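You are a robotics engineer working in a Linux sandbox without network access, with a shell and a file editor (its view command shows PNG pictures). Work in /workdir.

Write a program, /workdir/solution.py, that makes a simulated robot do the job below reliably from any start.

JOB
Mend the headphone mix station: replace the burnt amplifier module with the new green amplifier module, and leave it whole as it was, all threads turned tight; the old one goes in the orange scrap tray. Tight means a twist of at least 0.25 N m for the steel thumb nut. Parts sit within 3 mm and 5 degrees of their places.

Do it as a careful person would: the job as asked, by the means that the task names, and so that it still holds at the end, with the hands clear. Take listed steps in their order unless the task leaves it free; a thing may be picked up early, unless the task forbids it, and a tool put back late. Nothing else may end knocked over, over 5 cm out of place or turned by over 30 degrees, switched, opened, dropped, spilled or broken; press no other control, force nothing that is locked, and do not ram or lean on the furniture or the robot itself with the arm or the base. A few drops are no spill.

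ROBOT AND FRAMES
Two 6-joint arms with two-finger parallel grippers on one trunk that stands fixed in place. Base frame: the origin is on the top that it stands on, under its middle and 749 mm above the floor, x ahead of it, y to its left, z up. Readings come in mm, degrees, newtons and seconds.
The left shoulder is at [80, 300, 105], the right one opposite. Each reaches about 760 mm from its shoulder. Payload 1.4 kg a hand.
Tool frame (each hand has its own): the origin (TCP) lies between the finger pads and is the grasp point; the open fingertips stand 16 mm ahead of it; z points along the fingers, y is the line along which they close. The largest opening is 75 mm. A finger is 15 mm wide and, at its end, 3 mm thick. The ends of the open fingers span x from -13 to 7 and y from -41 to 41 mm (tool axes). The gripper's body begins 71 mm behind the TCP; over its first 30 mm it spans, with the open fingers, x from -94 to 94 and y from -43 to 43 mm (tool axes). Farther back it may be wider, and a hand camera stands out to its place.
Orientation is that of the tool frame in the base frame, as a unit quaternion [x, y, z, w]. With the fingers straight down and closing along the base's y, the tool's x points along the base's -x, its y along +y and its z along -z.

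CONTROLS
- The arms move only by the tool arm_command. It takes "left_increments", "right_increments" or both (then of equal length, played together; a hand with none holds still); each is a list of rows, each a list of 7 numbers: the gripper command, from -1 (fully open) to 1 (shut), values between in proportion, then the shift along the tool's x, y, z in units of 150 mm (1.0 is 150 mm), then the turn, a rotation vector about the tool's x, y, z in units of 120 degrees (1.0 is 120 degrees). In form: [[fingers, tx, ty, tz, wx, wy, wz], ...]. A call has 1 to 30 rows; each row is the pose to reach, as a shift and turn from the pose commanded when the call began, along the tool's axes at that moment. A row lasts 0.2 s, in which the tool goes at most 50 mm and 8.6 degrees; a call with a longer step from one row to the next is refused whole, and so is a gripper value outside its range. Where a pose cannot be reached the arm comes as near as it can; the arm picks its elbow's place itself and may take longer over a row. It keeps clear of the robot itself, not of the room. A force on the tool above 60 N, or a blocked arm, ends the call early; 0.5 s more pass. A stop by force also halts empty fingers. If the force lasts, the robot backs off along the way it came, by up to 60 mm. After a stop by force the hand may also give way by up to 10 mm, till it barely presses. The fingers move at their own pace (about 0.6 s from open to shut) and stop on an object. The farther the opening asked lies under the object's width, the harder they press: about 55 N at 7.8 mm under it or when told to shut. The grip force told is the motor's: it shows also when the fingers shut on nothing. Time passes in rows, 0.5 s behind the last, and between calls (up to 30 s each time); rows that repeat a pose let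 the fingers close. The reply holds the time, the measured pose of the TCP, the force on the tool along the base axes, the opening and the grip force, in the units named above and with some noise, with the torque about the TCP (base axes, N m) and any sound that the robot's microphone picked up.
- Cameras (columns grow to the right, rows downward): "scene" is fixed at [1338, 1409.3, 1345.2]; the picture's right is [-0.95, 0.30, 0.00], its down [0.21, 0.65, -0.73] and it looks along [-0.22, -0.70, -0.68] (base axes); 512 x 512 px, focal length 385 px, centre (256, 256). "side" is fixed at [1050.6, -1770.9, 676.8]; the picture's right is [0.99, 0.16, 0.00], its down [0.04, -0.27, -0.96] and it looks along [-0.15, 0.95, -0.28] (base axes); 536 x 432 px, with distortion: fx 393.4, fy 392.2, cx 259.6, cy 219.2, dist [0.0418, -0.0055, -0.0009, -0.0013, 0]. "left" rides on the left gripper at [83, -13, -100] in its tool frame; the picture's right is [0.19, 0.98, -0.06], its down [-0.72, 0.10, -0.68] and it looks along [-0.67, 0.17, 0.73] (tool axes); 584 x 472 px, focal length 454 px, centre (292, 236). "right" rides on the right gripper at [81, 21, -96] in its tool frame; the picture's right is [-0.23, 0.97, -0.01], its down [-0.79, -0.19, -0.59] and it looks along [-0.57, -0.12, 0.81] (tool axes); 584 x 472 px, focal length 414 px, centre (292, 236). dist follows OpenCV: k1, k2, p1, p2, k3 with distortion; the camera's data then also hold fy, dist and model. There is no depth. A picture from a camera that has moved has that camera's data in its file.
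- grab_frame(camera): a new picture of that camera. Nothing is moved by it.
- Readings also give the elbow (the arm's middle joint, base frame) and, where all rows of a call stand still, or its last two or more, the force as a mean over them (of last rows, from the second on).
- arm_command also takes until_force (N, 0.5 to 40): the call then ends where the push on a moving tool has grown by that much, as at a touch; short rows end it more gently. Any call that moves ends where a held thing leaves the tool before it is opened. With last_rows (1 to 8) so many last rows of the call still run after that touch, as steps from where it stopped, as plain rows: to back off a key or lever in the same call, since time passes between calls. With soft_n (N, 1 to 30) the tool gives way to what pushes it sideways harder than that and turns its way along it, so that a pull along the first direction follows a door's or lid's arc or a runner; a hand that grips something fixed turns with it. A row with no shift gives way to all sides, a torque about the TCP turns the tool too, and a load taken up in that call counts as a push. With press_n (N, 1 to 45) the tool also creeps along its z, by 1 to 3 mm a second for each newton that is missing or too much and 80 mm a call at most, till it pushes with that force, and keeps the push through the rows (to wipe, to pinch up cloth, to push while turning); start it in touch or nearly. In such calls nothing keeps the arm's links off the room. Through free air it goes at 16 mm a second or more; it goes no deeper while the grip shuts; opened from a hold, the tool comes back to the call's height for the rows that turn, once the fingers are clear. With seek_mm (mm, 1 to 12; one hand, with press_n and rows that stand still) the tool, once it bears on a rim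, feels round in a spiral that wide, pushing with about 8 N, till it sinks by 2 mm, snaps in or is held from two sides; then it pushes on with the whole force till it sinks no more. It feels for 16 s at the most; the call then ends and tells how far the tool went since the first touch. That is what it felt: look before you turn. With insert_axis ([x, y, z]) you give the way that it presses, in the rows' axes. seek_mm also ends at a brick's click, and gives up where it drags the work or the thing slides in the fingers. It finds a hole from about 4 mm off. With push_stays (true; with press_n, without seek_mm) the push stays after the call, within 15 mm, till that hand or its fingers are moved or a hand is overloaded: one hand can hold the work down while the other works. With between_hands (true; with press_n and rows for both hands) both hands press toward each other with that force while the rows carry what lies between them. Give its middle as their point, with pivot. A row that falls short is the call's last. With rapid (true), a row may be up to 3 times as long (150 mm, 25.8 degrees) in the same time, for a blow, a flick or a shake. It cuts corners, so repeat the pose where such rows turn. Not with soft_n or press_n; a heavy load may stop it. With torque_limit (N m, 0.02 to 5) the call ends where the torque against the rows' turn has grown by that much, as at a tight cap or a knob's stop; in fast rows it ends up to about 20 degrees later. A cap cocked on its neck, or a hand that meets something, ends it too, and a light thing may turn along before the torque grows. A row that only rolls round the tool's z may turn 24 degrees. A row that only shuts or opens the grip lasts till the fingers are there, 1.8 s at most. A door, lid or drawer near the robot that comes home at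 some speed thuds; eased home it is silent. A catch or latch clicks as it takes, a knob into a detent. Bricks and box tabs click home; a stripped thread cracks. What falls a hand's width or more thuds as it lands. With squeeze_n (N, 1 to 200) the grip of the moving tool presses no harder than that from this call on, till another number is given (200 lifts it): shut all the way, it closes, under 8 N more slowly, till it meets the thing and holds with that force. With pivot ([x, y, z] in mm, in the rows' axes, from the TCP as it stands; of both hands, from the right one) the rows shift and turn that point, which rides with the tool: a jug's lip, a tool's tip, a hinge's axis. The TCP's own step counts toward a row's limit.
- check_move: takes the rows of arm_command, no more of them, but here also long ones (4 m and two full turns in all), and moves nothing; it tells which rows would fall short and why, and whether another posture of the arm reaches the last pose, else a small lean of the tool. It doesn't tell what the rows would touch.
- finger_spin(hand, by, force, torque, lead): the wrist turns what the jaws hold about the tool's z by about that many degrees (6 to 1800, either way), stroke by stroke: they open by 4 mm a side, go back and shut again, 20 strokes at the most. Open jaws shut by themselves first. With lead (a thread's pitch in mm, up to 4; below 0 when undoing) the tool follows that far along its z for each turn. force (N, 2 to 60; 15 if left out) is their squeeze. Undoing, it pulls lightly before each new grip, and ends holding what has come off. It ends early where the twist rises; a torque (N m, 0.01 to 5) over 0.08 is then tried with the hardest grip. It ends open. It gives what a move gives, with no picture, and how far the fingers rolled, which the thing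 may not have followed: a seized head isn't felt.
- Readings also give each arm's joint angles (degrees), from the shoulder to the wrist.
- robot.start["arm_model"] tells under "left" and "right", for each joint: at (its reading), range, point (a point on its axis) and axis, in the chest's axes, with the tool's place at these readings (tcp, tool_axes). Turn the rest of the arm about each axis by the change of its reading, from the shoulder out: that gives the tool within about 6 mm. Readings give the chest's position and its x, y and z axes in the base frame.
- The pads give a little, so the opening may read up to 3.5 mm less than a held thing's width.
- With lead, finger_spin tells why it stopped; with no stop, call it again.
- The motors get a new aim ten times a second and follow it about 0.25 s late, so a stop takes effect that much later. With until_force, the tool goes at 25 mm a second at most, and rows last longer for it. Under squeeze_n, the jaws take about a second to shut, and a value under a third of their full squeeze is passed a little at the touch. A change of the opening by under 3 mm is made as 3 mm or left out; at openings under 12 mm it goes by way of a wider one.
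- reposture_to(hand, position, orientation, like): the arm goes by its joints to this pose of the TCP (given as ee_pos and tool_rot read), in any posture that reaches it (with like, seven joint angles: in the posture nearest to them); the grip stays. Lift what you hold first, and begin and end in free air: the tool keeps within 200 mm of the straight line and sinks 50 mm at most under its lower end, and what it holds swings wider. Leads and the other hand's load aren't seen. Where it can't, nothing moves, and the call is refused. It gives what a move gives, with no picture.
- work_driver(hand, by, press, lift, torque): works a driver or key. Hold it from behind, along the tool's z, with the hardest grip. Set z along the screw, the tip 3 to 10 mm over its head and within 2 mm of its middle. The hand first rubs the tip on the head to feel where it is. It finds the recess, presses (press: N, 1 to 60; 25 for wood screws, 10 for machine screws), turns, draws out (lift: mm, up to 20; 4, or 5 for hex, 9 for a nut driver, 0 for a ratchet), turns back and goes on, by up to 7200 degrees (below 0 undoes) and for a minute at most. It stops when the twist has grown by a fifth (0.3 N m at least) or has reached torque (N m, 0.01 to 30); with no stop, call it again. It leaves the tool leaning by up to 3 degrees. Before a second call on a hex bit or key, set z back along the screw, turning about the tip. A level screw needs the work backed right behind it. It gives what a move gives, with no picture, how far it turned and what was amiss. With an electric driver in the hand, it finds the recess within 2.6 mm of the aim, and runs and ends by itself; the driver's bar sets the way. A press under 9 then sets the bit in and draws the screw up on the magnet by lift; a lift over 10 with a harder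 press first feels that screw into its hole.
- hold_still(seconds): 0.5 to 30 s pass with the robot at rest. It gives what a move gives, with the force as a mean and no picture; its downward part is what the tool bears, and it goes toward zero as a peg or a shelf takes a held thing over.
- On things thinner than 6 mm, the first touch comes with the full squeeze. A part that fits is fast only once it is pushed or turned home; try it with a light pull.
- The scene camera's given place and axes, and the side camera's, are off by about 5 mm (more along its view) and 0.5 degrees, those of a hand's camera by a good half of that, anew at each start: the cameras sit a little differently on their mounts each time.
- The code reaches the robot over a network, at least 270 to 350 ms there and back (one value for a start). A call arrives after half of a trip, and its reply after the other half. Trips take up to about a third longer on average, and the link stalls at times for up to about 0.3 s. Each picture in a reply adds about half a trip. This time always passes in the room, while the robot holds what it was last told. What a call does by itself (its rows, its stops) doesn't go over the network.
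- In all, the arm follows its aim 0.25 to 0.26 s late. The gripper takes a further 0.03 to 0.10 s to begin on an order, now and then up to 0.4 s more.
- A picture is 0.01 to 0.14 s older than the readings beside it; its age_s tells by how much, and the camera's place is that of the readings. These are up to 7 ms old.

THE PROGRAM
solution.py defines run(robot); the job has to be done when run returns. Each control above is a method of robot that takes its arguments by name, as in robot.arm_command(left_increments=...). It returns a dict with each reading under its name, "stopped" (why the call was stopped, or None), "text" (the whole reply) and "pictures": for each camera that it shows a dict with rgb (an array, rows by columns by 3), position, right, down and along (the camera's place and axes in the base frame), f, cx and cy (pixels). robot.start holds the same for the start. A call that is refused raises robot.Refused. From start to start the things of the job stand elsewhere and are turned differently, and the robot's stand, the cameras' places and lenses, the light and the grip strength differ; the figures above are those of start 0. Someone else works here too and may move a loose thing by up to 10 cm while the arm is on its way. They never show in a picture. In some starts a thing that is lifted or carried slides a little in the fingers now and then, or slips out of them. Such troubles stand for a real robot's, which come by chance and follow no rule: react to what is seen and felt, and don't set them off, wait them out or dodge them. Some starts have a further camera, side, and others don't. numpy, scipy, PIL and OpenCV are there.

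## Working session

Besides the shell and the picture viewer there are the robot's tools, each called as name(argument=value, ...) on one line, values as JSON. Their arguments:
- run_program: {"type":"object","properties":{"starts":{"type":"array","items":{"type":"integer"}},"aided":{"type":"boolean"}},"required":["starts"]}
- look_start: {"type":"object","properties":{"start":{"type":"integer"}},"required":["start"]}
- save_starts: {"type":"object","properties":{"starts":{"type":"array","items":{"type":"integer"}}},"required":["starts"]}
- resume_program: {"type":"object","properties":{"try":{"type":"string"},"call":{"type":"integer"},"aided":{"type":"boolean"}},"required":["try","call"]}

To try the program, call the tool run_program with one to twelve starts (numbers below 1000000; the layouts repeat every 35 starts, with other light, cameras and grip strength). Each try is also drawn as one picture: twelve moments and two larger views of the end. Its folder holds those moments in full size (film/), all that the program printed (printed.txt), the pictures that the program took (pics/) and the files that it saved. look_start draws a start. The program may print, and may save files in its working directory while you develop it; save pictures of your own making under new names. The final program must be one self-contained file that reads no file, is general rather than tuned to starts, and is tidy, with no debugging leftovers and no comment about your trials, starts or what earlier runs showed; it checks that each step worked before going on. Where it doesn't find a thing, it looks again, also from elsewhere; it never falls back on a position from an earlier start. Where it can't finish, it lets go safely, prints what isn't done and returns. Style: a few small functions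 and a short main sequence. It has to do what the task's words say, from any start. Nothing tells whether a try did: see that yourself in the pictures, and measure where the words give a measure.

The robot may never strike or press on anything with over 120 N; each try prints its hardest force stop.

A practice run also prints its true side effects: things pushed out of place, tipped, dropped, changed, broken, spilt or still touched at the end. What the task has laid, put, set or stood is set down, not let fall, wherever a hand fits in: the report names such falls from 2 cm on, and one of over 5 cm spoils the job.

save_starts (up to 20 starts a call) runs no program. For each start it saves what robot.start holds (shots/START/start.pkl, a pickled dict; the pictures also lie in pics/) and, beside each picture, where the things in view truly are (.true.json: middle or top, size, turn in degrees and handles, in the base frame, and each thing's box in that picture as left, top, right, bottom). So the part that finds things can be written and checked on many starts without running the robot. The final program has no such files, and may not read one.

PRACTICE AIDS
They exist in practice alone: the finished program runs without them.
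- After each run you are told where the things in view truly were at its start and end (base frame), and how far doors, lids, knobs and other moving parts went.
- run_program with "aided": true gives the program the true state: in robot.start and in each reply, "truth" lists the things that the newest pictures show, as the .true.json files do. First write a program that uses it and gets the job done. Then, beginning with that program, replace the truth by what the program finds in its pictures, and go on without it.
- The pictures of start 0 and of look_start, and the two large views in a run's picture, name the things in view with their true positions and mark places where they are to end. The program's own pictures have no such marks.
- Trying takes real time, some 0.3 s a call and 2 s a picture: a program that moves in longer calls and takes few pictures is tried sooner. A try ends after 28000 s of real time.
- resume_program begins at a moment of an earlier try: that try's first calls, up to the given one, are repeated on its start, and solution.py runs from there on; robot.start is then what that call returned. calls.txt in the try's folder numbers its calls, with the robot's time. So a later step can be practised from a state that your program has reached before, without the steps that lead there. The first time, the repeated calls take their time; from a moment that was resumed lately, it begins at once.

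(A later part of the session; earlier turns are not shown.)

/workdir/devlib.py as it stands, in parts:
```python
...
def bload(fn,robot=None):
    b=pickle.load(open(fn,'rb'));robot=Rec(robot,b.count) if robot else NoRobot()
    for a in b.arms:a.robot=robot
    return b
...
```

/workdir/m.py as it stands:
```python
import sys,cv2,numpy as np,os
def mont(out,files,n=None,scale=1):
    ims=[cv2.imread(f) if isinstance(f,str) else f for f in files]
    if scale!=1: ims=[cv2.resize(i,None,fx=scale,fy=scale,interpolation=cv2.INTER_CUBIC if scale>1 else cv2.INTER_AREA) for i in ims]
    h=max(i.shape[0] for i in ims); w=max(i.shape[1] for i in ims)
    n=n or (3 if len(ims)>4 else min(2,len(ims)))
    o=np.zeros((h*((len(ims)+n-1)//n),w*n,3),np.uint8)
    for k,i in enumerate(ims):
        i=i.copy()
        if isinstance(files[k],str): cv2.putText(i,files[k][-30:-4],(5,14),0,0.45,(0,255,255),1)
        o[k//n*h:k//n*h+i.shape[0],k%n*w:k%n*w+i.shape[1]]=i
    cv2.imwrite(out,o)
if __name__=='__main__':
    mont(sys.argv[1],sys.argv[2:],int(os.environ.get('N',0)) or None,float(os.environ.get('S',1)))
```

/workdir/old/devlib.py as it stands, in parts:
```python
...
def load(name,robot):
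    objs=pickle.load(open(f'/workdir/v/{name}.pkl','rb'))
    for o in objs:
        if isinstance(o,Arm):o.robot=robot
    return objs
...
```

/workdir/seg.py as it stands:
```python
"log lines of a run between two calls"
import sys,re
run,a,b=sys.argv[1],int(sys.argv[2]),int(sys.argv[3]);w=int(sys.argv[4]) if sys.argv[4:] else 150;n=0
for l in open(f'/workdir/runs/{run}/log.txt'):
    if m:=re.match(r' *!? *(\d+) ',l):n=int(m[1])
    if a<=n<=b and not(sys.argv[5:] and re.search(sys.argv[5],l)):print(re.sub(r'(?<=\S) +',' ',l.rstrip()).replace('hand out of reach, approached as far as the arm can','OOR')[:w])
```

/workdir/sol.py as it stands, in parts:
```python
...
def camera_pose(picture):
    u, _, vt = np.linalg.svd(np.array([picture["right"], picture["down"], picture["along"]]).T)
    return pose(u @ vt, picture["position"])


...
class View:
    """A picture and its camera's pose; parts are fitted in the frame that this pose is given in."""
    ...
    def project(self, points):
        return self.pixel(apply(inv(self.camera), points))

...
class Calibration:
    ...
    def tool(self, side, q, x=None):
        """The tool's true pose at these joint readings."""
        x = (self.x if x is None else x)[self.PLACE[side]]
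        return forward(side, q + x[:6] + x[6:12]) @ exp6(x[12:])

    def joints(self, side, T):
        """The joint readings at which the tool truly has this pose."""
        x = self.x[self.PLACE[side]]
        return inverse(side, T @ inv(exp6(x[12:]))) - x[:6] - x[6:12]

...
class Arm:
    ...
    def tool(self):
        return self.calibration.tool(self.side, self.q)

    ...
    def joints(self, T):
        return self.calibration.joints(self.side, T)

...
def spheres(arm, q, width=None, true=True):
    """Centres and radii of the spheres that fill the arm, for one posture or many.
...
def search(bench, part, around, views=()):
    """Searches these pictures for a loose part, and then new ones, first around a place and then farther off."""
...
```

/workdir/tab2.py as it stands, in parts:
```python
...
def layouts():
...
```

View /workdir/v/m1.png

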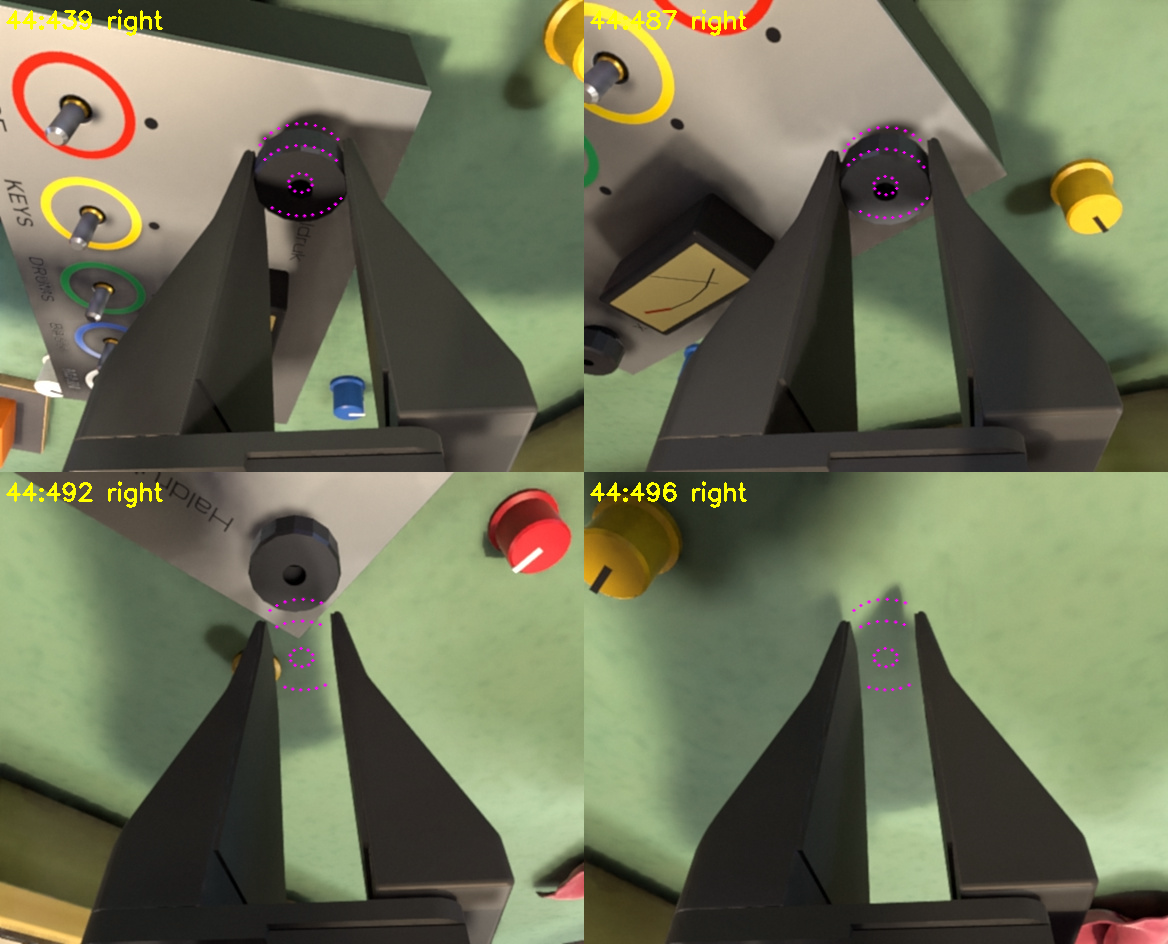

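```bash
cd /workdir && cat > x.py <<'EOF'
import glob,re
for d in sorted(glob.glob('runs/04[2-9]*/log.txt')):
    L=[re.sub(' +',' ',l.strip()) for l in open(d)]
    for i,l in enumerate(L):
        if re.match(r'\d+ (x )?unscrew',l):
            st=[x for x in L[max(0,i-60):i] if ' stroke ' in x and ' 14 =' in x]
            ch=[x for x in L[i-2:i] if 'check_hand' in x]
            if st:print(d[5:-8],st[-1].split()[0],' '.join(re.search(r'w([\d.]+)',x)[1]+'/'+x.split()[-1] for x in st[-4:]),re.search(r'F\[.*?\]',st[-1])[0],re.search(r'seat\[.*?\]',st[-1])[0],'|',(re.search(r'M\S+',ch[0])[0]+ch[0].split(')')[-1]) if ch else l[:60])
EOF
python x.py; python seg.py 049_start96 484 542 170 'track|detect_near|sight|anchor' | head -40
```

```text
044_start2 117 24.8/-0.45 23.3/-0.51 24.8/-0.26 24.4/-0.59 F[1.5 0.5 0.8] seat[ 0.67 1.09 6.58 0.21 -0.37 59.76] | M0.95/35 [-0.1 0.06 20.59 0.07 0.04 -0. ] w24.4
044_start2 267 24.4/-1.21 24.4/-1.55 23.3/-1.28 24.8/-1.10 F[ 0.5 0. -0.9] seat[ -2.24 -1. 6.58 -0.25 -0.01 -40.43] | M1.00/40 [-1.02 0.02 20.69 0.15 -0.39 0. ] w24.8
044_start3 131 24.1/-0.85 25.0/-0.34 24.1/-0.49 24.3/-0.10 F[-0.1 0.2 -0.2] seat[-1.67 -0.18 7.01 0.34 0.26 0.12] | M0.97/38 [-1.09 -0.19 20.46 0.18 0.47 -0. ] w24.3
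044_start3 271 23.5/-0.31 24.9/-0.87 24.6/-0.59 23.6/-0.20 F[ 1. 3.3 -0.1] seat[ 0.97 -0.31 6.55 0.05 -0.55 39.63] | M0.92/34 [ 0.13 -0.22 20.62 -0.08 0.66 -0. ] w23.6
044_start9 114 23.5/-0.71 24.9/-1.15 24.4/-0.92 23.8/-0.20 F[1.2 1.4 1. ] seat[ 0.65 1.11 6.77 -0.09 -0.12 -145. ] | M1.00/37 [ 0.21 -0.06 20.67 0.21 -0.46 -0. ] w23.8
044_start9 264 24.1/0.13 24.9/0.69 23.8/0.89 24.4/0.72 F[4.8 0.6 0.9] seat[ 2.5 0.03 6.76 0.23 -0.5 179.37] | M1.00/39 [-0.97 -0.09 21.18 -0.27 -0.32 0. ] w24.4
045_start2 286 24.4/-0.48 24.4/-0.63 23.3/-0.02 24.8/0.04 F[2. 2.5 0.4] seat[-0.56 -0.71 6.54 -0.08 0.11 59.94] | M0.89/34 [-0.86 -0. 20.45 0.14 0.08 -0.01] w24.8
045_start2 374 24.8/-0.77 24.4/-1.04 23.3/-0.85 24.8/-0.82 F[ 2.3 -1.5 0.9] seat[ -0.63 0.14 5.2 -0.16 0.11 -40.65] | M0.97/39 [-0.89 0. 20.45 0.12 -0.33 0. ] w24.8
045_start26 295 23.5/-1.03 24.7/-1.09 24.8/-1.02 23.1/-0.32 F[1.9 2.1 0. ] seat[ 1.42 -1.52 6.35 -0.43 0.1 129.72] | M1.00/35 [-0.83 -0.07 20.34 -0.01 0.88 0. ] w23.1
045_start26 458 24.3/-0.60 24.8/-0.48 25.0/-0.36 24.8/-0.52 F[-1.7 2.5 -0.5] seat[ 1.13 2.2 7.11 0.44 -0. -95.21] | M1.00/40 [-0.32 0.06 20.73 0.39 -0.27 0. ] w24.8
045_start3 299 23.4/0.12 24.8/-0.31 24.5/-0.57 23.6/-0.13 F[-0.6 0.1 -0.7] seat[-0.53 0.6 6.29 0.03 -0.29 -0.57] | M0.95/35 [-0.78 -0.17 20.05 0.16 0.51 -0. ] w23.6
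045_start3 381 23.4/-0.52 24.8/-0.60 24.5/-0.62 23.5/-0.73 F[-0.1 0.9 0.2] seat[ 0.77 -1.24 5.79 -0.33 -0.19 39.27] | M0.97/35 [-0.75 -0.2 20.13 0.11 0.6 -0. ] w23.5
045_start9 291 24.4/-0.92 23.8/-1.15 24.9/-0.75 24.1/-0.46 F[0.8 3.4 1.6] seat[ 1.56 0.94 7.29 -0.56 0.29 -145.6 ] | M1.00/39 [-1.07 -0.1 20.8 0.39 -0.44 -0. ] w24.1
045_start9 375 24.1/-0.64 24.9/-0.68 24.1/-1.04 24.1/-0.44 F[-0.9 0.8 -0.6] seat[ -0.16 -0.32 6.54 0.54 -0.13 179.54] | M0.97/38 [ 0.41 -0.06 20.93 -0.42 0.07 0.01] w24.1
047_start61 393 24.6/-0.53 23.7/-0.22 25.0/-0.59 24.4/-0.47 F[1.9 1.1 2. ] seat[ -1.1 1.33 7.26 0.19 -0.02 129.91] | M0.87/34 [ 1.08 -0.05 21.24 -0.2 0.01 -0. ] w24.4
047_start61 568 24.6/-0.59 24.6/-0.98 24.4/-0.56 24.4/-0.78 F[-8.9 8. -0.1] seat[ 0.98 -0.79 6.26 -0.13 -0.18 -90.39] | 571 x unscrew: the left arm is held up
047_start71 404 23.9/-0.87 25.1/-1.13 23.6/-0.72 24.7/-0.32 F[4.9 3.2 0.8] seat[ 0.96 1.64 6.2 0.15 -0.11 -130.26] | M1.00/38 [-1.93 0.23 20.33 0.52 0.38 -0. ] w24.7
047_start71 404 23.9/-0.87 25.1/-1.13 23.6/-0.72 24.7/-0.32 F[4.9 3.2 0.8] seat[ 0.96 1.64 6.2 0.15 -0.11 -130.26] | 421 x unscrew: the right thumb nut is not where it was
047_start71 404 23.9/-0.87 25.1/-1.13 23.6/-0.72 24.7/-0.32 F[4.9 3.2 0.8] seat[ 0.96 1.64 6.2 0.15 -0.11 -130.26] | 439 x unscrew: the right thumb nut is not where it was
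047_start71 539 25.1/-0.60 24.7/-0.15 23.2/-0.39 25.1/-0.37 F[3.9 1.5 0.4] seat[ -0.49 -0.2 6.23 -0.52 0.14 -165.38] | M0.97/37 [ 0.4 0.15 20.82 0.58 0.45 0. ] w25.1
047_start84 399 24.1/0.10 24.1/0.12 24.8/0.17 24.1/-0.19 F[4. 3.4 1. ] seat[ 0. -2.47 7.42 -0.37 0.08 89.92] | M1.00/40 [-1.8 0.01 21.08 0.08 -0.09 0.04] w24.1
047_start84 641 24.8/-0.91 24.8/-0.89 24.8/-1.55 24.8/-0.52 F[ 6.8 -2.7 2.8] seat[-0.66 -0.01 7.03 -0.09 0.2 34.81] | M1.00/39 [ 0.42 0.03 21.12 -0.06 -0.1 0. ] w24.8
047_start9 394 23.5/-0.76 24.9/-0.68 24.4/-0.52 23.8/-0.41 F[2.8 2.4 1.5] seat[ -0.24 0.18 6.54 -0.69 0.28 -145.48] | M0.97/36 [ 0.62 -0.02 20.28 0.34 -0.02 0. ] w23.5
047_start9 492 23.5/-0.41 24.6/-0.36 24.9/-0.02 23.5/-0.70 F[-1.2 0.8 -1.1] seat[ 1.05 0.35 7.03 -0.08 -0.91 179.2 ] | M1.00/37 [-0.58 -0.08 21.17 -0.22 -0.29 -0.01] w23.5
049_start119 405 23.4/-0.31 24.8/0.00 24.8/0.43 23.4/-0.56 F[2.8 2.6 2.9] seat[ 0.19 -1.69 7.4 0.05 -0.43 -150.58] | M1.00/36 [ 0.59 0.97 20.99 -1.13 -0.6 -120.01] w23.4
049_start119 526 24.8/-0.60 23.1/-0.58 25.1/-0.58 23.8/-0.50 F[-6.6 4.2 -0.1] seat[ -2.5 0.95 5.07 -0.82 0.53 -160.28] | M0.83/39 [ 2.5 -0.92 18.93 18.42 -1.22 171.19] w23.8
049_start44 390 23.5/-0.19 24.5/-0.23 24.5/-0.86 23.5/-0.22 F[3.2 3.1 2.4] seat[ -0.13 -0.19 6.03 -0.92 0. -150.38] | 393 x unscrew: the right arm was stopped: stopped in row 1 (
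049_start44 440 24.5/-0.23 24.5/-0.86 23.5/-0.22 17.3/0.00 F[ 0.4 -0.6 -0.2] seat[-1.62 20.3 5.23 3.77 -3.01 75.55] | 440 x unscrew: the left thumb nut has fallen off
049_start44 488 17.3/0.00 18.0/0.00 F[ 0.3 0.9 -0.5] seat[-14.18 16.88 2.06 4.76 0.43 74.71] | M0.19/13 [-0.43 -0.77 20.54 -0.03 -0.18 60.32] w18.0
049_start44 587 23.5/-0.40 24.5/-0.56 24.1/-0.23 23.5/-0.37 F[2.8 1.2 1.1] seat[ 1.09 -0.2 6.89 -0.1 0.56 -150.53] | M1.00/38 [ -0.89 0.41 21.13 -0.21 -0.73 -29.99] w23.5
049_start48 375 24.6/-0.28 23.4/-0.36 25.0/-0.17 24.3/-0.22 F[1.8 3.2 1.8] seat[ -0.92 -4.05 7.64 -0.54 -0.71 -150.28] | M1.00/40 [ 0.85 0.98 20.82 -0.25 -0.34 -135.02] w24.3
049_start48 473 24.3/-0.37 23.7/-0.60 25.0/-0.68 24.0/-0.58 F[ 0.3 -0.7 -0.4] seat[ 1.8 3.75 5.5 0.92 0.6 -150.51] | M1.00/37 [ 0.1 -0.7 20.39 0.17 -0.11 95. ] w24.0
049_start96 376 23.3/-0.52 24.7/-0.11 24.1/-0.68 23.7/-0.60 F[1.7 2.4 0.3] seat[ 1.29 -0.75 6.32 0.38 0.51 -150.78] | M1.00/37 [ -0.29 0.44 20.68 -0.23 -0.09 -75. ] w23.7
049_start96 484 23.1/-0.57 24.6/-0.72 24.4/-0.88 23.3/-0.56 F[-4.4 4.6 0.4] seat[ -1.53 -0.56 5.91 -0. 0.23 -150.37] | M0.78/36 [ 1.26 -0.53 19.5 -19.2 -2.03 -171.15] w23.3
 484 stroke left right thumb nut 195 405 14 = F[-4.4 4.6 0.4] w23.3 seat[ -1.53 -0.56 5.91 -0. 0.23 -150.37] j6 -0.56
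 485 push left -4 [ -39.75 39.4 62.01 78.81 -11.82 -106.7 ] = F[ 0. -0.1 -2.7] w23.3 seat[ -1.89 0.71 9.88 0.09 0.2 -150.37]
 486 push left -7 [ -39.75 39.4 62.01 78.81 -11.82 -106.7 ] = F[ 3.5 -3. 0.1] w23.3 seat[ -1.85 -0.67 22.19 0.53 -1.69 -150.62]
 488 check_hand left = M0.78/36 (400.7 23.6 81.9 y-119.7 t2.1) [ 1.26 -0.53 19.5 -19.2 -2.03 -171.15] w23.3
488 unscrew right thumb nut = M0.78/36 (400.7 23.6 81.9 y-119.7 t2.1) cpu13
488 t893 > pick_up right thumb nut
488 pick_up right thumb nut = left
488 t893 > park left
 488 plan_spot left right thumb nut (1.3 -0.5 19.5 y-167.9 t167.2) = (412.4 119.9 -0.0 y-122.8 t0.0) 249.69
 491 check_hand left = M0.76/34 (411.5 119.4 22.9 y-123.0 t0.4) [ 1.27 -0.53 19.5 -19.2 -2.03 -171.15] w23.3
 491 t897 > set_down left (412.4 119.9 -0.0 y-122.8 t0.0)
   ! 493 ['stopped in row 5 (left hand): the held thing left the tool; the commanded pose is now the measured one']
  493 x set_down: the left arm was stopped: stopped in row 5 (left hand): the held thing left the tool; the commanded pose is now the measured one
 493 x park: the left arm was stopped: stopped in row 5 (left hand): the held thing left the tool; the commanded pose is now the measured one
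493 t900 > recover
 497 t904 > park left
  497 plan_spot left right thumb nut (1.3 -0.5 19.5 y-167.9 t167.2) = (412.4 119.9 -0.0 y-122.8 t0.0) 249.70
  500 check_hand left = M0.23/15 (417.7 113.3 16.5 y-124.3 t2.4) [ 1.27 -0.53 19.5 -19.2 -2.03 -171.15] w19.2
  500 t908 > set_down left (412.4 119.9 -0.0 y-122.8 t0.0)
   502 t910 > let_go left
 506 t915 > find_station
514 t930 > pick_up right thumb nut
 514 plan_pick right thumb nut = left (2.3 -0.0 21.5 y180.0 t168.0)
 514 t930 > take left right thumb nut (2.3 -0.0 21.5 y180.0 t168.0)
  522 locate right thumb nut = True (409.5 123.6 -1.7 y-122.8 t0.3)
  526 locate right thumb nut = True (408.0 121.2 1.6 y-107.1 t0.6)
  530 check_hand left = M0.80/37 (408.0 119.6 1.1 y-107.3 t1.3) [ 1.53 -0.63 21.11 -21.69 -0.22 -178.44] w23.1
 533 check_hand left = M0.89/41 (406.9 119.5 22.6 y-101.8 t1.2) [ 0.12 -0.95 20.04 20.14 -1. 173.66] w23.1
533 pick_up right thumb nut = left
533 t955 > park left
 533 plan_spot left right thumb nut (0.1 -1.0 20.0 y174.3 t166.8) = (412.4 119.9 0.1 y-122.8 t0.0) 249.68
 536 check_hand left = M0.73/33 (410.8 119.0 22.3 y-122.7 t0.3) [ 0.12 -0.95 20.04 20.14 -1. 173.66] w23.1
 536 t959 > set_down left (412.4 119.9 0.1 y-122.8 t0.0)
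  538 t961 > let_go left
== 8 take off the faceplate
542 t966 > lift_plate faceplate
  542 plan_spot left faceplate (0.0 26.0 19.0 y0.0 t180.0) = (213.4 81.5 3.1 y27.2 t0.0) 299.98
 542 plan_lift = left (0.0 26.0 19.0 y0.0 t180.0) (213.4 81.5 3.1 y27.2 t0.0)
 542 t966 > take left faceplate (0.0 26.0 19.0 y0.0 t180.0)
```

```bash
cd /workdir && python seg.py 049_start44 786 1170 150 'track|detect_near|sight|anchor|trim|> recover|> find_station|x fetch|x pick_up|x start_th|x screw|> fetch|> pick_up|> start_th|x find|push |pick_up |fetch ' | head -120
```

```text
   788 check_hand right = M0.95/189 (286.0 -217.3 60.5 y-74.3 t1.5) [ 0.99 26.02 19.45 -0.04 -0.21 -0.14] w29.6
   791 check_hand right = M0.95/188 (284.7 -217.6 60.7 y-74.3 t1.3) [ 0.99 26.02 19.45 -0.04 -0.21 -0.14] w29.6
  793 touch_down right 0 <function post_watcher.<locals = (283.5 -217.5 37.8 y-74.6 t0.8) F[-1.3 -1.2 -3.7] w29.6 seat[-1.33 -1.25 14.76 -1.26 0.91 0.
 795 enter right 1 <function post_watcher.<locals = [ 11.54 2.06 118.87 61.42 0.17 85.21]
 795 t1345 > let_go right
 800 locate faceplate = True (284.7 -220.7 41.2 y-74.8 t2.7)
 800 x lay_plate: the faceplate does not sit right
829 t1396 > lay_plate faceplate
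   829 plan_pick faceplate = right (0.0 26.0 19.0 y0.0 t180.0)
   829 t1396 > take right faceplate (0.0 26.0 19.0 y0.0 t180.0)
    835 locate faceplate = True (285.1 -220.4 41.4 y-74.6 t2.7)
    839 locate faceplate = True (285.4 -219.4 41.2 y-74.6 t2.5)
    842 check_hand right = M0.93/194 (284.9 -219.5 41.4 y-74.7 t2.5) [ -0.4 26.03 17.14 -0.1 0.01 -179.85] w29.6
   845 check_hand right = M0.94/196 (283.0 -221.9 87.1 y-74.6 t2.8) [ -0.4 26.03 17.14 -0.1 0.01 -179.85] w29.6
 845 t1422 > post_watcher right
  849 x post_watcher: the station is not where it was
 849 x lay_plate: the station is not where it was
 851 t1432 > park right
  851 plan_spot right faceplate (-0.4 26.0 17.1 y166.2 t179.9) = (350.9 -501.4 -2.2 y-99.8 t0.0) 330.00
  856 check_hand right = M0.95/198 (348.6 -502.6 47.4 y-99.5 t1.0) [ -0.4 26.03 17.14 -0.09 0.01 -179.85] w29.6
  856 t1442 > set_down right (350.9 -501.4 -2.2 y-99.8 t0.0)
   859 t1446 > let_go right
868 t1462 > lay_plate faceplate
   868 plan_pick faceplate = right (0.0 26.0 19.0 y0.0 t180.0)
   868 t1462 > take right faceplate (0.0 26.0 19.0 y0.0 t180.0)
    874 locate faceplate = True (351.1 -504.7 -1.3 y-99.8 t0.8)
    878 locate faceplate = True (351.3 -504.5 -1.5 y-99.7 t0.7)
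    881 check_hand right = M0.94/186 (351.6 -503.4 -1.6 y-99.7 t0.6) [ 0.09 26.08 19.36 -0.16 0.01 -0.34] w29.6
   884 check_hand right = M0.93/185 (350.1 -501.4 44.5 y-99.7 t0.7) [ 0.09 26.08 19.36 -0.17 0.01 -0.34] w29.6
 884 t1485 > post_watcher right
 888 post_watcher right = <function post_watcher.<locals
 888 t1492 > enter right 1 <function post_watcher.<locals
   891 check_hand right = M0.95/189 (280.4 -219.9 84.8 y-74.9 t0.6) [ 0.09 26.07 19.36 -0.17 0.01 -0.34] w29.6
   895 check_hand right = M0.94/187 (285.9 -216.8 62.9 y-74.7 t1.3) [ 0.09 26.07 19.36 -0.17 0. -0.34] w29.6
   898 check_hand right = M0.94/187 (286.4 -216.8 63.0 y-74.8 t1.5) [ 0.09 26.07 19.36 -0.17 0. -0.34] w29.6
   901 check_hand right = M0.94/187 (286.6 -217.7 62.8 y-74.9 t1.4) [ 0.09 26.07 19.36 -0.17 0. -0.34] w29.6
  903 touch_down right 0 <function post_watcher.<locals = (285.0 -217.9 37.4 y-75.0 t0.2) F[-0.8 -1.1 -1.5] w29.6 seat[-0.96 0.34 15.98 -1.13 0.13 0.0
 905 enter right 1 <function post_watcher.<locals = [ 11.99 2.22 118.65 61.42 0.7 86.5 ]
 905 t1511 > let_go right
 910 locate faceplate = True (285.0 -218.3 37.9 y-75.0 t0.1)
== 12 screw the left thumb nut tight
910 t1516 > screw_on left thumb nut
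    910 plan_pick left thumb nut = right (0.0 0.0 20.5 y0.0 t180.0)
    910 t1516 > take right left thumb nut (0.0 0.0 20.5 y0.0 t180.0)
     918 locate left thumb nut = False (307.6 -16.8 -7.5 y12.5 t0.5)
     918 x take: the left thumb nut is not where it was
928 t1553 > screw_on left thumb nut
    928 t1553 > find left thumb nut
     934 confirm left thumb nut (307.6 -16.8 -7.5 y12.5 t0.5) = False
     934 t1562 > search left thumb nut (307.6 -16.8 -7.5 y12.5 t0.5)
       944 x confirm: the right arm is held up
      944 x search: the right arm is held up
953 t1600 > screw_on left thumb nut
    953 t1600 > find left thumb nut
     959 confirm left thumb nut (307.6 -16.8 -7.5 y12.5 t0.5) = False
     959 t1609 > search left thumb nut (307.6 -16.8 -7.5 y12.5 t0.5)
      982 confirm left thumb nut (98.5 -5.5 5.9 y110.2 t0.6) = False cpu3
      998 confirm left thumb nut (283.6 -168.9 66.2 y23.2 t62.7) = False
      1012 confirm left thumb nut (129.0 377.8 10.5 y-90.3 t42.7) = False
   ! 1028 ['the left forearm leant on something, up to 9 N']
      1029 confirm left thumb nut (342.6 548.7 23.3 y83.9 t47.1) = False cpu3
   ! 1031 ['the left forearm leant on something, up to 23 N']
      1044 confirm left thumb nut (-132.1 432.7 17.5 y20.4 t96.1) = False
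      1066 confirm left thumb nut (254.4 -304.4 61.3 y-75.0 t92.5) = False cpu3
      1066 x search: the left thumb nut is nowhere to be seen
1074 t1839 > screw_on left thumb nut
    1074 t1839 > find left thumb nut
     1082 confirm left thumb nut (307.6 -16.8 -7.5 y12.5 t0.5) = False
     1082 t1857 > search left thumb nut (307.6 -16.8 -7.5 y12.5 t0.5)
      1100 confirm left thumb nut (94.7 -13.6 -4.6 y29.5 t1.2) = True
     1100 plan_spot left left thumb nut (3.3 -3.3 22.0 y-45.0 t155.0) = (269.4 14.8 -5.5 y75.4 t0.0) 294.99
    1100 plan_pick left thumb nut = left (3.3 -3.3 22.0 y-45.0 t155.0)
    1100 t1887 > take left left thumb nut (3.3 -3.3 22.0 y-45.0 t155.0)
     1104 locate left thumb nut = True (91.3 -11.4 -6.5 y29.9 t1.3)
     1107 locate left thumb nut = True (92.1 -12.9 -6.4 y29.9 t1.5)
     1110 check_hand left = M0.68/25 (91.7 -12.5 -6.4 y29.2 t0.9) [ 3.47 -2.4 22.36 9.89 23.52 -44.78] w23.1
    1113 check_hand left = M0.70/26 (92.1 -12.4 13.1 y29.5 t1.4) [ 3.48 -3.09 22.46 9.95 23.22 -44.29] w23.1
   1113 x plan_turning: no hand can turn the left thumb nut
 1116 t1908 > park left
  1116 plan_spot left left thumb nut (3.5 -3.1 22.5 y-46.4 t155.4) = (241.3 71.5 -5.5 y57.7 t0.0) 294.99
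  1119 check_hand left = M0.77/30 (241.4 72.4 14.0 y58.2 t2.2) [ 4.11 -3.87 22.25 9.71 24.95 -45.16] w23.1
  1119 t1912 > set_down left (241.3 71.5 -5.5 y57.7 t0.0)
   1121 t1915 > let_go left
1128 t1924 > screw_on left thumb nut
    1128 plan_pick left thumb nut = right (0.0 0.0 20.5 y0.0 t180.0)
    1128 t1924 > take right left thumb nut (0.0 0.0 20.5 y0.0 t180.0)
     1134 locate left thumb nut = True (246.6 72.8 -1.1 y58.0 t0.6)
     1137 locate left thumb nut = True (249.1 72.5 -1.5 y58.0 t1.1)
     1140 check_hand right = M0.79/31 (249.5 71.6 -1.3 y58.0 t0.5) [ 0.04 -0. 17.76 0.36 -0.23 -30.21] w24.5
    1143 check_hand right = M0.87/34 (248.8 71.4 16.2 y58.1 t0.2) [ 0.04 -0. 17.75 0.36 -0.23 -30.21] w24.5
  1143 plan_turning left thumb nut right -0.13 = right -0.13 5 215
   1146 check_hand right = M0.98/40 (294.8 -127.1 59.5 y-75.1 t0.6) [ -0.04 0.01 17.75 0.33 0.46 145. ] w24.5
   1148 check_hand right = M0.95/39 (296.6 -127.4 48.9 y-75.0 t1.2) [ -0.04 0.01 17.75 0.33 0.46 145. ] w24.5
   1150 check_hand right = M0.98/40 (295.4 -126.9 48.3 y-74.9 t1.1) [ -0.04 0.01 17.76 0.33 0.46 145. ] w24.5
   1152 check_hand right = M0.93/38 (295.9 -126.7 48.2 y-74.9 t1.3) [ -0.04 0.01 17.76 0.33 0.46 145. ] w24.5
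  1153 touch_down right 0 = (295.3 -127.4 37.7 y-75.0 t0.0) F[-2.8 -2.5 0.8] w24.5 seat[-0.4 -0.57 5.45 0.23 -0.04 0.07]
   ! 1154 ['stopped in row 10 (right hand): the held thing left the tool; the commanded pose is now the measured one']
  1154 stroke right left thumb nut 145 215 10 = F[-0.5 -0.2 0.1] w0.0 seat[-21.58 -5.91 1.47 1.82 5.2 70.52] j6 0.00
  1155 stroke right left thumb nut 215 5 10 = F[3.6 1.6 0.8] w0.0 seat[ -2.08 17.19 3.71 1.21 4.78 -139.79] j6 0.40
    1161 x check_hand: the left thumb nut is not in the fingers
   1161 x touch_down: the left thumb nut is not in the fingers
1167 t1988 > screw_on left thumb nut
    1167 t1988 > find left thumb nut
```

View /workdir/runs/049_start119/film.png

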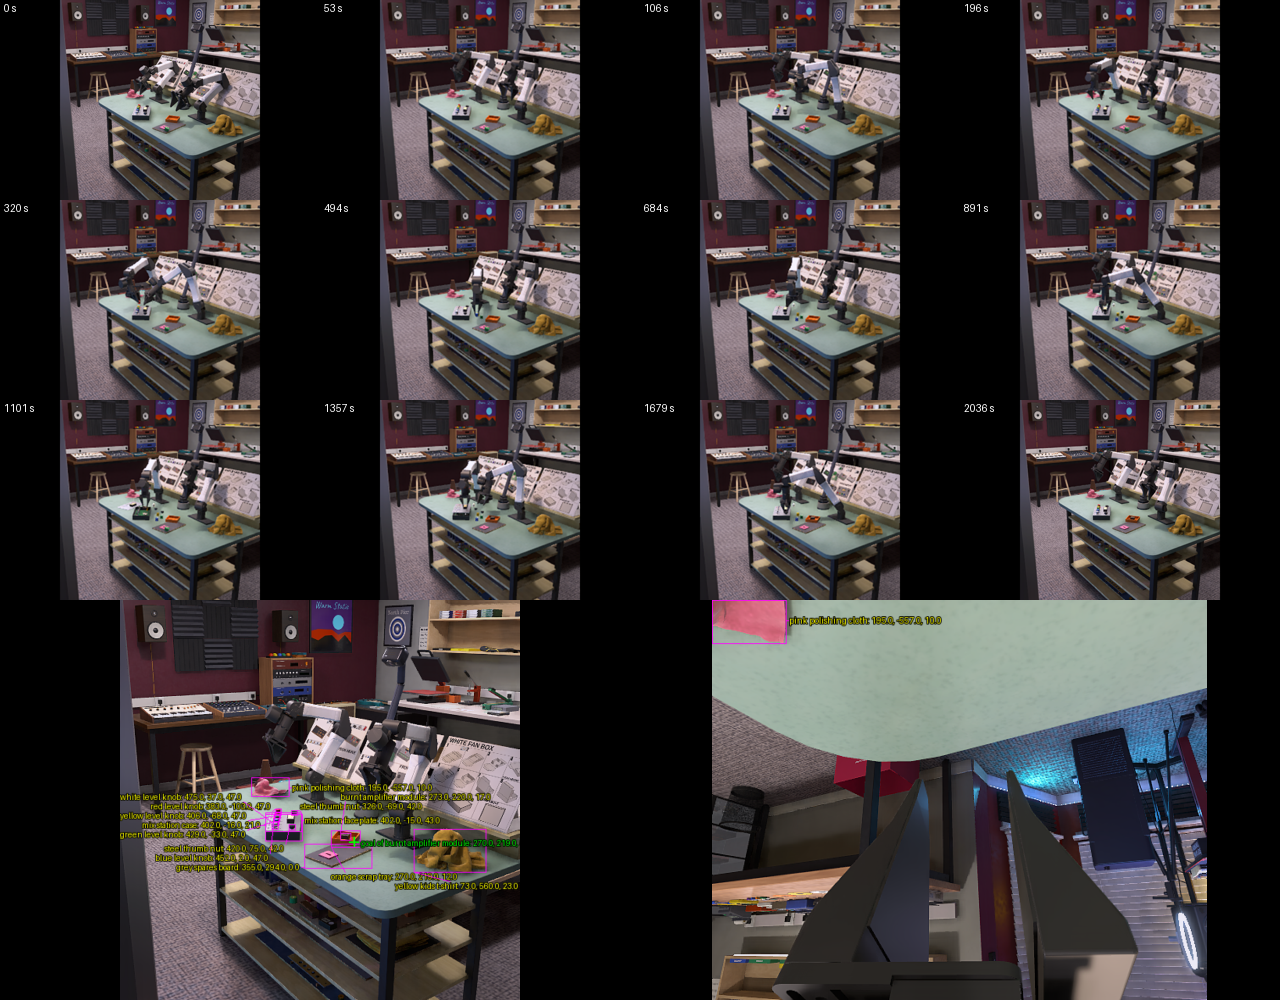

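```bash
cd /workdir && grep -h "!" runs/049_start119/log.txt | grep -v "heard: \(pop\|snap\)'\]" | cut -c1-200; cat > far.py <<'EOF'
"far.py run [calls]: where the arms ended far out"
from devlib import *
b=bload(f'runs/{sys.argv[1]}/ck01.pkl');A={a.side:a for a in b.arms}
for l in open(f'runs/{sys.argv[1]}/joints.txt'):
    w=l.split();v=np.array(w[4:],float);q0,c0,g,c,q,l0,l1=v[:42].reshape(7,6)
    C,R=spheres(A[w[1]],q,40);k=(C[:,0]+R).argmax()
    if (w[0] in sys.argv[2:]) if len(sys.argv)>2 else (C[k,0]+R[k]>500 and 'travel' in w[2]):print(w[0],w[1],w[2],'far',(C[k]+(R[k],0,0)).round(),'tcp',A[w[1]].calibration.tool(w[1],q)[:3,3].round(),'q',q.round(),(c-q).round(1),*(('from',q0.round()) if len(sys.argv)>2 else ()))
EOF
python far.py 049_start119 | cut -c1-150 | head -40; python far.py 049_start44 944 1028 1031
```

```text
   ! 871 ['stopped in row 21 (right hand): the torque grew by the amount asked; the commanded pose is now the measured one']
   ! 993 ['stopped in row 10 (left hand): the torque grew by the amount asked; the commanded pose is now the measured one']
85 left travel/follow far [561.  93. 260.] tcp [420.  33. 123.] q [-22.  39.  59.  81.  23. -67.] [ 0.2  1.  -0.9  0.5  0.7  0.6]
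90 right travel/follow far [526. -71. 289.] tcp [ 410. -102.  118.] q [30. 31. 65. 75. -4. -5.] [ 0.5  0.5 -0.2  0.4 -0.2 -0. ]
124 right travel/follow far [ 522. -186.  254.] tcp [ 385. -116.   94.] q [ 17.  24.  87.  71. -17.  84.] [ 0.6  0.8 -1.   0.6 -0.2  0.5]
153 right travel/follow far [ 506. -176.  198.] tcp [ 316. -157.   54.] q [ 19.  26.  94.  74. -11.  42.] [-0.2  0.7  0.7 -0.8  0.5 -0.5]
164 right travel/follow far [513. -43. 266.] tcp [408. -81.  94.] q [34. 31. 70. 69.  6. 25.] [ 0.4  0.8 -0.7 -0.5  0.4 -0.2]
174 left travel/follow far [516.  95. 243.] tcp [435.  -1.  82.] q [-24.  24. 100.  17.  36. -19.] [-0.4  0.4 -0.1 -0.6  0.5 -0.4]
202 right travel/follow far [533.  -9. 268.] tcp [433. -45.  96.] q [36. 42. 52. 76.  9. 42.] [-0.1  0.9 -0.6  0.5  0.6  0.3]
212 left travel/follow far [537. 109. 239.] tcp [432.  25.  82.] q [-22.  27.  92.  36.  32. -33.] [-0.5  1.  -1.2 -0.4  0.4 -0.5]
238 right travel/follow far [531.  25. 275.] tcp [459. -14.  93.] q [39. 45. 49. 69. 11. 29.] [-0.1 -1.1  0.8 -0.7  0.3  0.5]
250 left travel/follow far [566. 136. 242.] tcp [462.  56.  81.] q [-18.  30.  84.  43.  30. -26.] [-0.   0.9 -0.9 -0.1  0.6 -0.1]
279 left travel/follow far [560.  -4. 281.] tcp [480.  28.  97.] q [-32.  50.  40.  75.  -2. -10.] [-0.3  1.7 -2.1  0.7 -0.4 -0.4]
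290 right travel/follow far [ 559. -139.  237.] tcp [458. -56.  79.] q [ 21.  28.  87.  36. -28.  32.] [ 0.4  1.  -0.7 -0.6 -0.6  0.3]
331 left travel/follow far [609. 106. 237.] tcp [471.  53.  83.] q [-19.  47.  52.  71.  36.  12.] [-0.3  1.  -1.3  0.1  0.5  0.4]
425 left travel/follow far [538.   8. 249.] tcp [432.  64.  81.] q [-32.  44.  52.  80.   4.  19.] [-0.2  0.9 -0.7  0.5  0.4  0.3]
454 left travel/follow far [523.  21. 245.] tcp [438.  65.  83.] q [-32.  41.  58.  84.  13.  89.] [-0.3  0.6  0.7  0.4  0.6  0.5]
583 left travel/follow far [616.  98. 182.] tcp [450.  42.  53.] q [-20.  55.  48.  79.  45.  27.] [-0.4  1.2 -0.9  0.4  0.8  0.2]
866 left travel/follow far [532. 128. 244.] tcp [437.  51.  80.] q [-20.  24.  94.  38.  26. -39.] [-0.3  0.8 -0.5 -0.6  0.5 -0.6]
902 left travel/follow far [530.  32. 272.] tcp [433.  61.  80.] q [-30.  41.  58.  85. -11. -90.] [ 0.1  0.6 -0.3  0.7 -0.5 -0.5]
978 left travel/follow far [549.  32. 246.] tcp [430.  66.  80.] q [-29.  44.  54.  80.  -1. -29.] [ 0.3  0.5 -0.1  0.3 -0.5 -0.5]
1021 right travel/follow far [ 503. -125.  250.] tcp [ 388. -113.   94.] q [25. 23. 83. 73.  2. 90.] [-0.3  1.  -1.4  1.2 -0.3  0.5]
1087 right travel/follow far [533.  -0. 267.] tcp [434. -43.  92.] q [37. 42. 52. 74.  3. 10.] [-0.2  0.5  0.5  0.3  0.3  0.6]
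1129 right travel/follow far [517. -33. 178.] tcp [455.  -8.  92.] q [41. 38. 61. 58. 14. 29.] [-0.3  0.6  0.4  0.5  0.3  0.3]
1159 left travel/follow far [546.  46. 181.] tcp [479.  30.  95.] q [-32.  40.  58.  62.  -5. -13.] [ 0.2  1.3 -0.4  0.8 -0.4 -0.2]
944 right travel/follow far [ 594. -141.  250.] tcp [ 496. -273.  100.] q [ 19.  44.  57.  80.  30. -43.] [ 0.8  4.4 -0.1 -2.9 -3.2 -1.9] from [-15. -30. 110.  70.   0.  -0.]
1028 left travel/follow far [555. 443. 241.] tcp [412. 528.  99.] q [ 18.  35.  74.  80. -27.  95.] [-0.9  1.4 -0.3  0.8 -0.3 -0.7] from [ 34.  19.  94.  59.   1. 107.]
1031 left travel/follow far [431.  46. 168.] tcp [408.  58. 177.] q [-54.  27.  76.  80. -43.  99.] [-0.3 -0.9 -0.6  0.9 -0.4 -0.3] from [ 18.  35.  74.  80. -27.  95.]
```

```bash
cd /workdir && cat tab2.py | head -20; cat > x.py <<'EOF'
from tab2 import layouts
import numpy as np
L=layouts();names={}
for st,D in sorted(L.items()):
    S=D['mix station case']
    print(st,np.int32(S['centre'][:2]),int(S['yaw']),'|',*[f"{k.split()[0][:5]}{np.int32(v['centre']).tolist()}y{v.get('yaw',0):.0f}" for k,v in D.items() if 'leaflet' in k or 'sheet' in k])
    for k,v in D.items():
        if v.get('centre',[0,0,-99])[2]>-15:names[k]=v
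for k,v in names.items():
    if not any(w in k for w in('knob','nut','module','tray','station case','faceplate')):print(k,{a:b for a,b in v.items() if a in('centre','size','tilt','yaw')})
EOF
python x.py
```

```text
import json,glob,os,pickle
def layouts():
  out={}
  for s in sorted(int(x) for x in os.listdir('shots')):
    D={}
    for f in glob.glob(f'shots/{s}/pics/*.true.json'):
        for t in json.load(open(f))['things']:
            if 'centre' in t: D[t['name']]=t
    if D: out[s]=D
  return out
if __name__=='__main__':
  for s,D in layouts().items():
    def g(n):
        t=D.get(n)
        if not t: return '-'
        return '%d,%d,%d'%tuple(t['centre'])+' y%d'%(t.get('yaw') or 0)+(' t%d'%t['tilt'] if t.get('tilt') else '')
    print(s,'| S',g('mix station case'),'| M',g('green amplifier module'),'| T',g('orange scrap tray'),'| B',g('grey spares board'))
0 [ 244 -215] 85 |
1 [ 301 -195] -93 | care[631, 195, 227]y-86 mix[657, -246, 227]y-88
2 [261 -26] 89 |
3 [ 295 -134] 121 |
4 [327 -43] 89 |
5 [ 339 -200] 58 |
6 [236 -84] 125 |
7 [ 234 -207] -100 | care[605, 259, 231]y-83 mix[662, -196, 231]y-84
8 [289  -7] 113 |
9 [ 279 -213] -74 | care[581, 270, 227]y-85 mix[621, -178, 227]y-85 box[660, -627, 227]y-85
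10 [ 222 -127] -61 | care[617, 261, 228]y-83 mix[674, -177, 228]y-82
11 [ 301 -166] -136 | mix[629, -288, 228]y-89 care[622, 162, 228]y-89
12 [353  22] 75 |
13 [169  25] 93 |
15 [ 218 -105] 54 |
16 [373  98] 97 |
17 [339  34] 44 |
18 [ 322 -180] 78 |
19 [ 203 -107] 92 |
20 [ 279 -217] -53 | mix[631, -236, 225]y-96 care[652, 219, 225]y-93
21 [220  16] 70 |
22 [ 345 -164] 49 |
23 [ 247 -193] -103 | care[597, 228, 233]y-83 mix[643, -215, 233]y-84
24 [291 -98] -22 | mix[629, -299, 232]y-94 care[648, 145, 232]y-94
25 [192  -7] 101 |
26 [343 -46] 23 |
27 [339 -16] 88 |
28 [ 240 -113] 26 |
29 [213 -89] -179 |
30 [207 -13] 21 |
31 [316  -1] 132 |
32 [263 -39] 20 |
33 [201 -33] -147 | care[621, 315, 234]y-84 mix[670, -139, 234]y-83
34 [324  -1] 84 |
35 [ 244 -215] 85 |
36 [ 301 -195] -93 | care[631, 195, 227]y-86 mix[657, -246, 227]y-88
49 [403 -17] 55 |
grey spares board {'centre': [355.0, 294.0, 0.0], 'size': [130.0, 220.0, 16.0], 'yaw': 104.0, 'tilt': 0}
pink polishing cloth {'centre': [195.0, -557.0, 10.0]}
care kit leaflet {'centre': [631.0, 195.0, 227.0], 'size': [420.0, 193.0, 265.0], 'yaw': -86.0, 'tilt': 0}
mix station leaflet {'centre': [657.0, -246.0, 227.0], 'size': [420.0, 193.0, 265.0], 'yaw': -88.0, 'tilt': 0}
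yellow kids t-shirt {'centre': [43.0, 518.0, 30.0]}
box leaflet {'centre': [660.0, -627.0, 227.0], 'size': [420.0, 193.0, 265.0], 'yaw': -85.0, 'tilt': 0}
```

```bash
cd /workdir && cat > x.py <<'EOF'
from devlib import *
from m import mont
ims=[]
for st in sorted(map(int,os.listdir('shots'))):
    if os.path.exists(f'shots/{st}/start.pkl'):
        s=pickle.load(open(f'shots/{st}/start.pkl','rb'));print(st,*[f"{k}{np.int32(p['position']).tolist()}y{np.degrees(np.arctan2(p['along'][1],p['along'][0])):.0f}" for k,p in s['pictures'].items() if k in('scene','side')],end=' | ')
for st in (49,9):
    s=pickle.load(open(f'shots/{st}/start.pkl','rb'))
    for k in ('scene','side'):
        if k in s['pictures']:
            p=s['pictures'][k];v=View(p,camera_pose(p));c=v.project([[150,0,100]])[0].astype(int)
            im=cv2.getRectSubPix(p['rgb'][...,::-1].copy(),(330,230),tuple(map(float,c)));ims.append(cv2.resize(im,None,fx=2.4,fy=2.4,interpolation=cv2.INTER_CUBIC))
mont('v/m1.png',ims,2,1)
EOF
python x.py
```

```text
0 scene[1338, 1409, 1345]y-108 side[1050, -1770, 676]y99 | 1 scene[-664, 821, 1335]y-75 side[253, -1496, 746]y114 | 2 scene[1578, -835, 1251]y122 side[945, -2732, 649]y93 | 3 scene[1627, 1713, 1490]y-112 side[40, -1232, 446]y69 | 4 scene[-773, -567, 894]y30 side[1948, 841, 760]y-132 | 5 scene[-538, 991, 840]y-38 side[1538, -2514, 1035]y104 | 6 scene[1414, -717, 1406]y121 side[-564, -231, 635]y22 | 7 scene[792, 562, 668]y-127 side[-298, 949, 1183]y-86 | 8 scene[-263, -699, 727]y50 side[630, 1783, 853]y-101 | 9 scene[-34, -1105, 1363]y111 side[957, -1377, 565]y136 | 10 scene[-641, 1074, 993]y-76 side[1172, 2, 1174]y-163 | 11 scene[827, -100, 1039]y-159 side[-1112, -2029, 1448]y71 | 12 scene[-430, -546, 633]y41 side[1405, -951, 1249]y114 | 13 scene[1609, -1076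, 948]y118 side[669, -1846, 510]y88 | 15 scene[-204, 956, 479]y-48 side[1071, -1470, 534]y97 | 16 scene[-827, -1246, 812]y47 side[1279, -846, 1347]y111 | 17 scene[-697, -736, 789]y39 side[1559, 828, 1288]y-128 | 18 scene[-536, -29, 716]y1 side[1308, 1439, 717]y-125 | 19 scene[1543, 823, 1267]y-126 side[-441, -549, 713]y41 | 20 scene[624, -1166, 440]y127 side[-288, -1326, 1114]y95 | 21 scene[728, 1480, 678]y-109 side[-665, -805, 792]y42 | 22 scene[1058, 1410, 1347]y-96 side[2179, 994, 1089]y-136 | 23 scene[-292, 926, 1186]y-87 side[719, 638, 653]y-123 | 24 scene[-552, 1000, 1301]y-83 side[1162, -5, 1188]y-163 | 25 scene[1491, 1688, 670]y-128 side[-432, 1138, 670]y-48 | 26 scene[-450, 548, 501]y-34 side[948, 963, 1366]y-94 | 27 scene[-83, 11, 635]y9 side[-482, -103, 727]y10 | 28 scene[-952, -176, 729]y12 side[389, -1437, 465]y82 | 29 scene[875, 936, 1389]y-93 side[1027, -2675, 873]y95 | 30 scene[-475, -535, 673]y41 side[843, -1765, 786]y93 | 31 scene[-829, -1155, 914]y43 side[1672, -866, 1170]y122 | 32 scene[-98, 8, 619]y7 side[-492, -461, 624]y34 | 33 scene[461, 1021, 525]y-111 side[-1218, 1109, 525]y-62 | 34 scene[-704, -777, 862]y39 side[1400, 1649, 863]y-125 | 35 scene[1289, 1356, 1423]y-107 side[1930, 1277, 1060]y-128 | 36 scene[1046, 777, 828]y-131 side[-1467, -1716, 828]y57 | 49 scene[1552, 886, 1314]y-126 side[1679, 1318, 669]y-113 | 
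```

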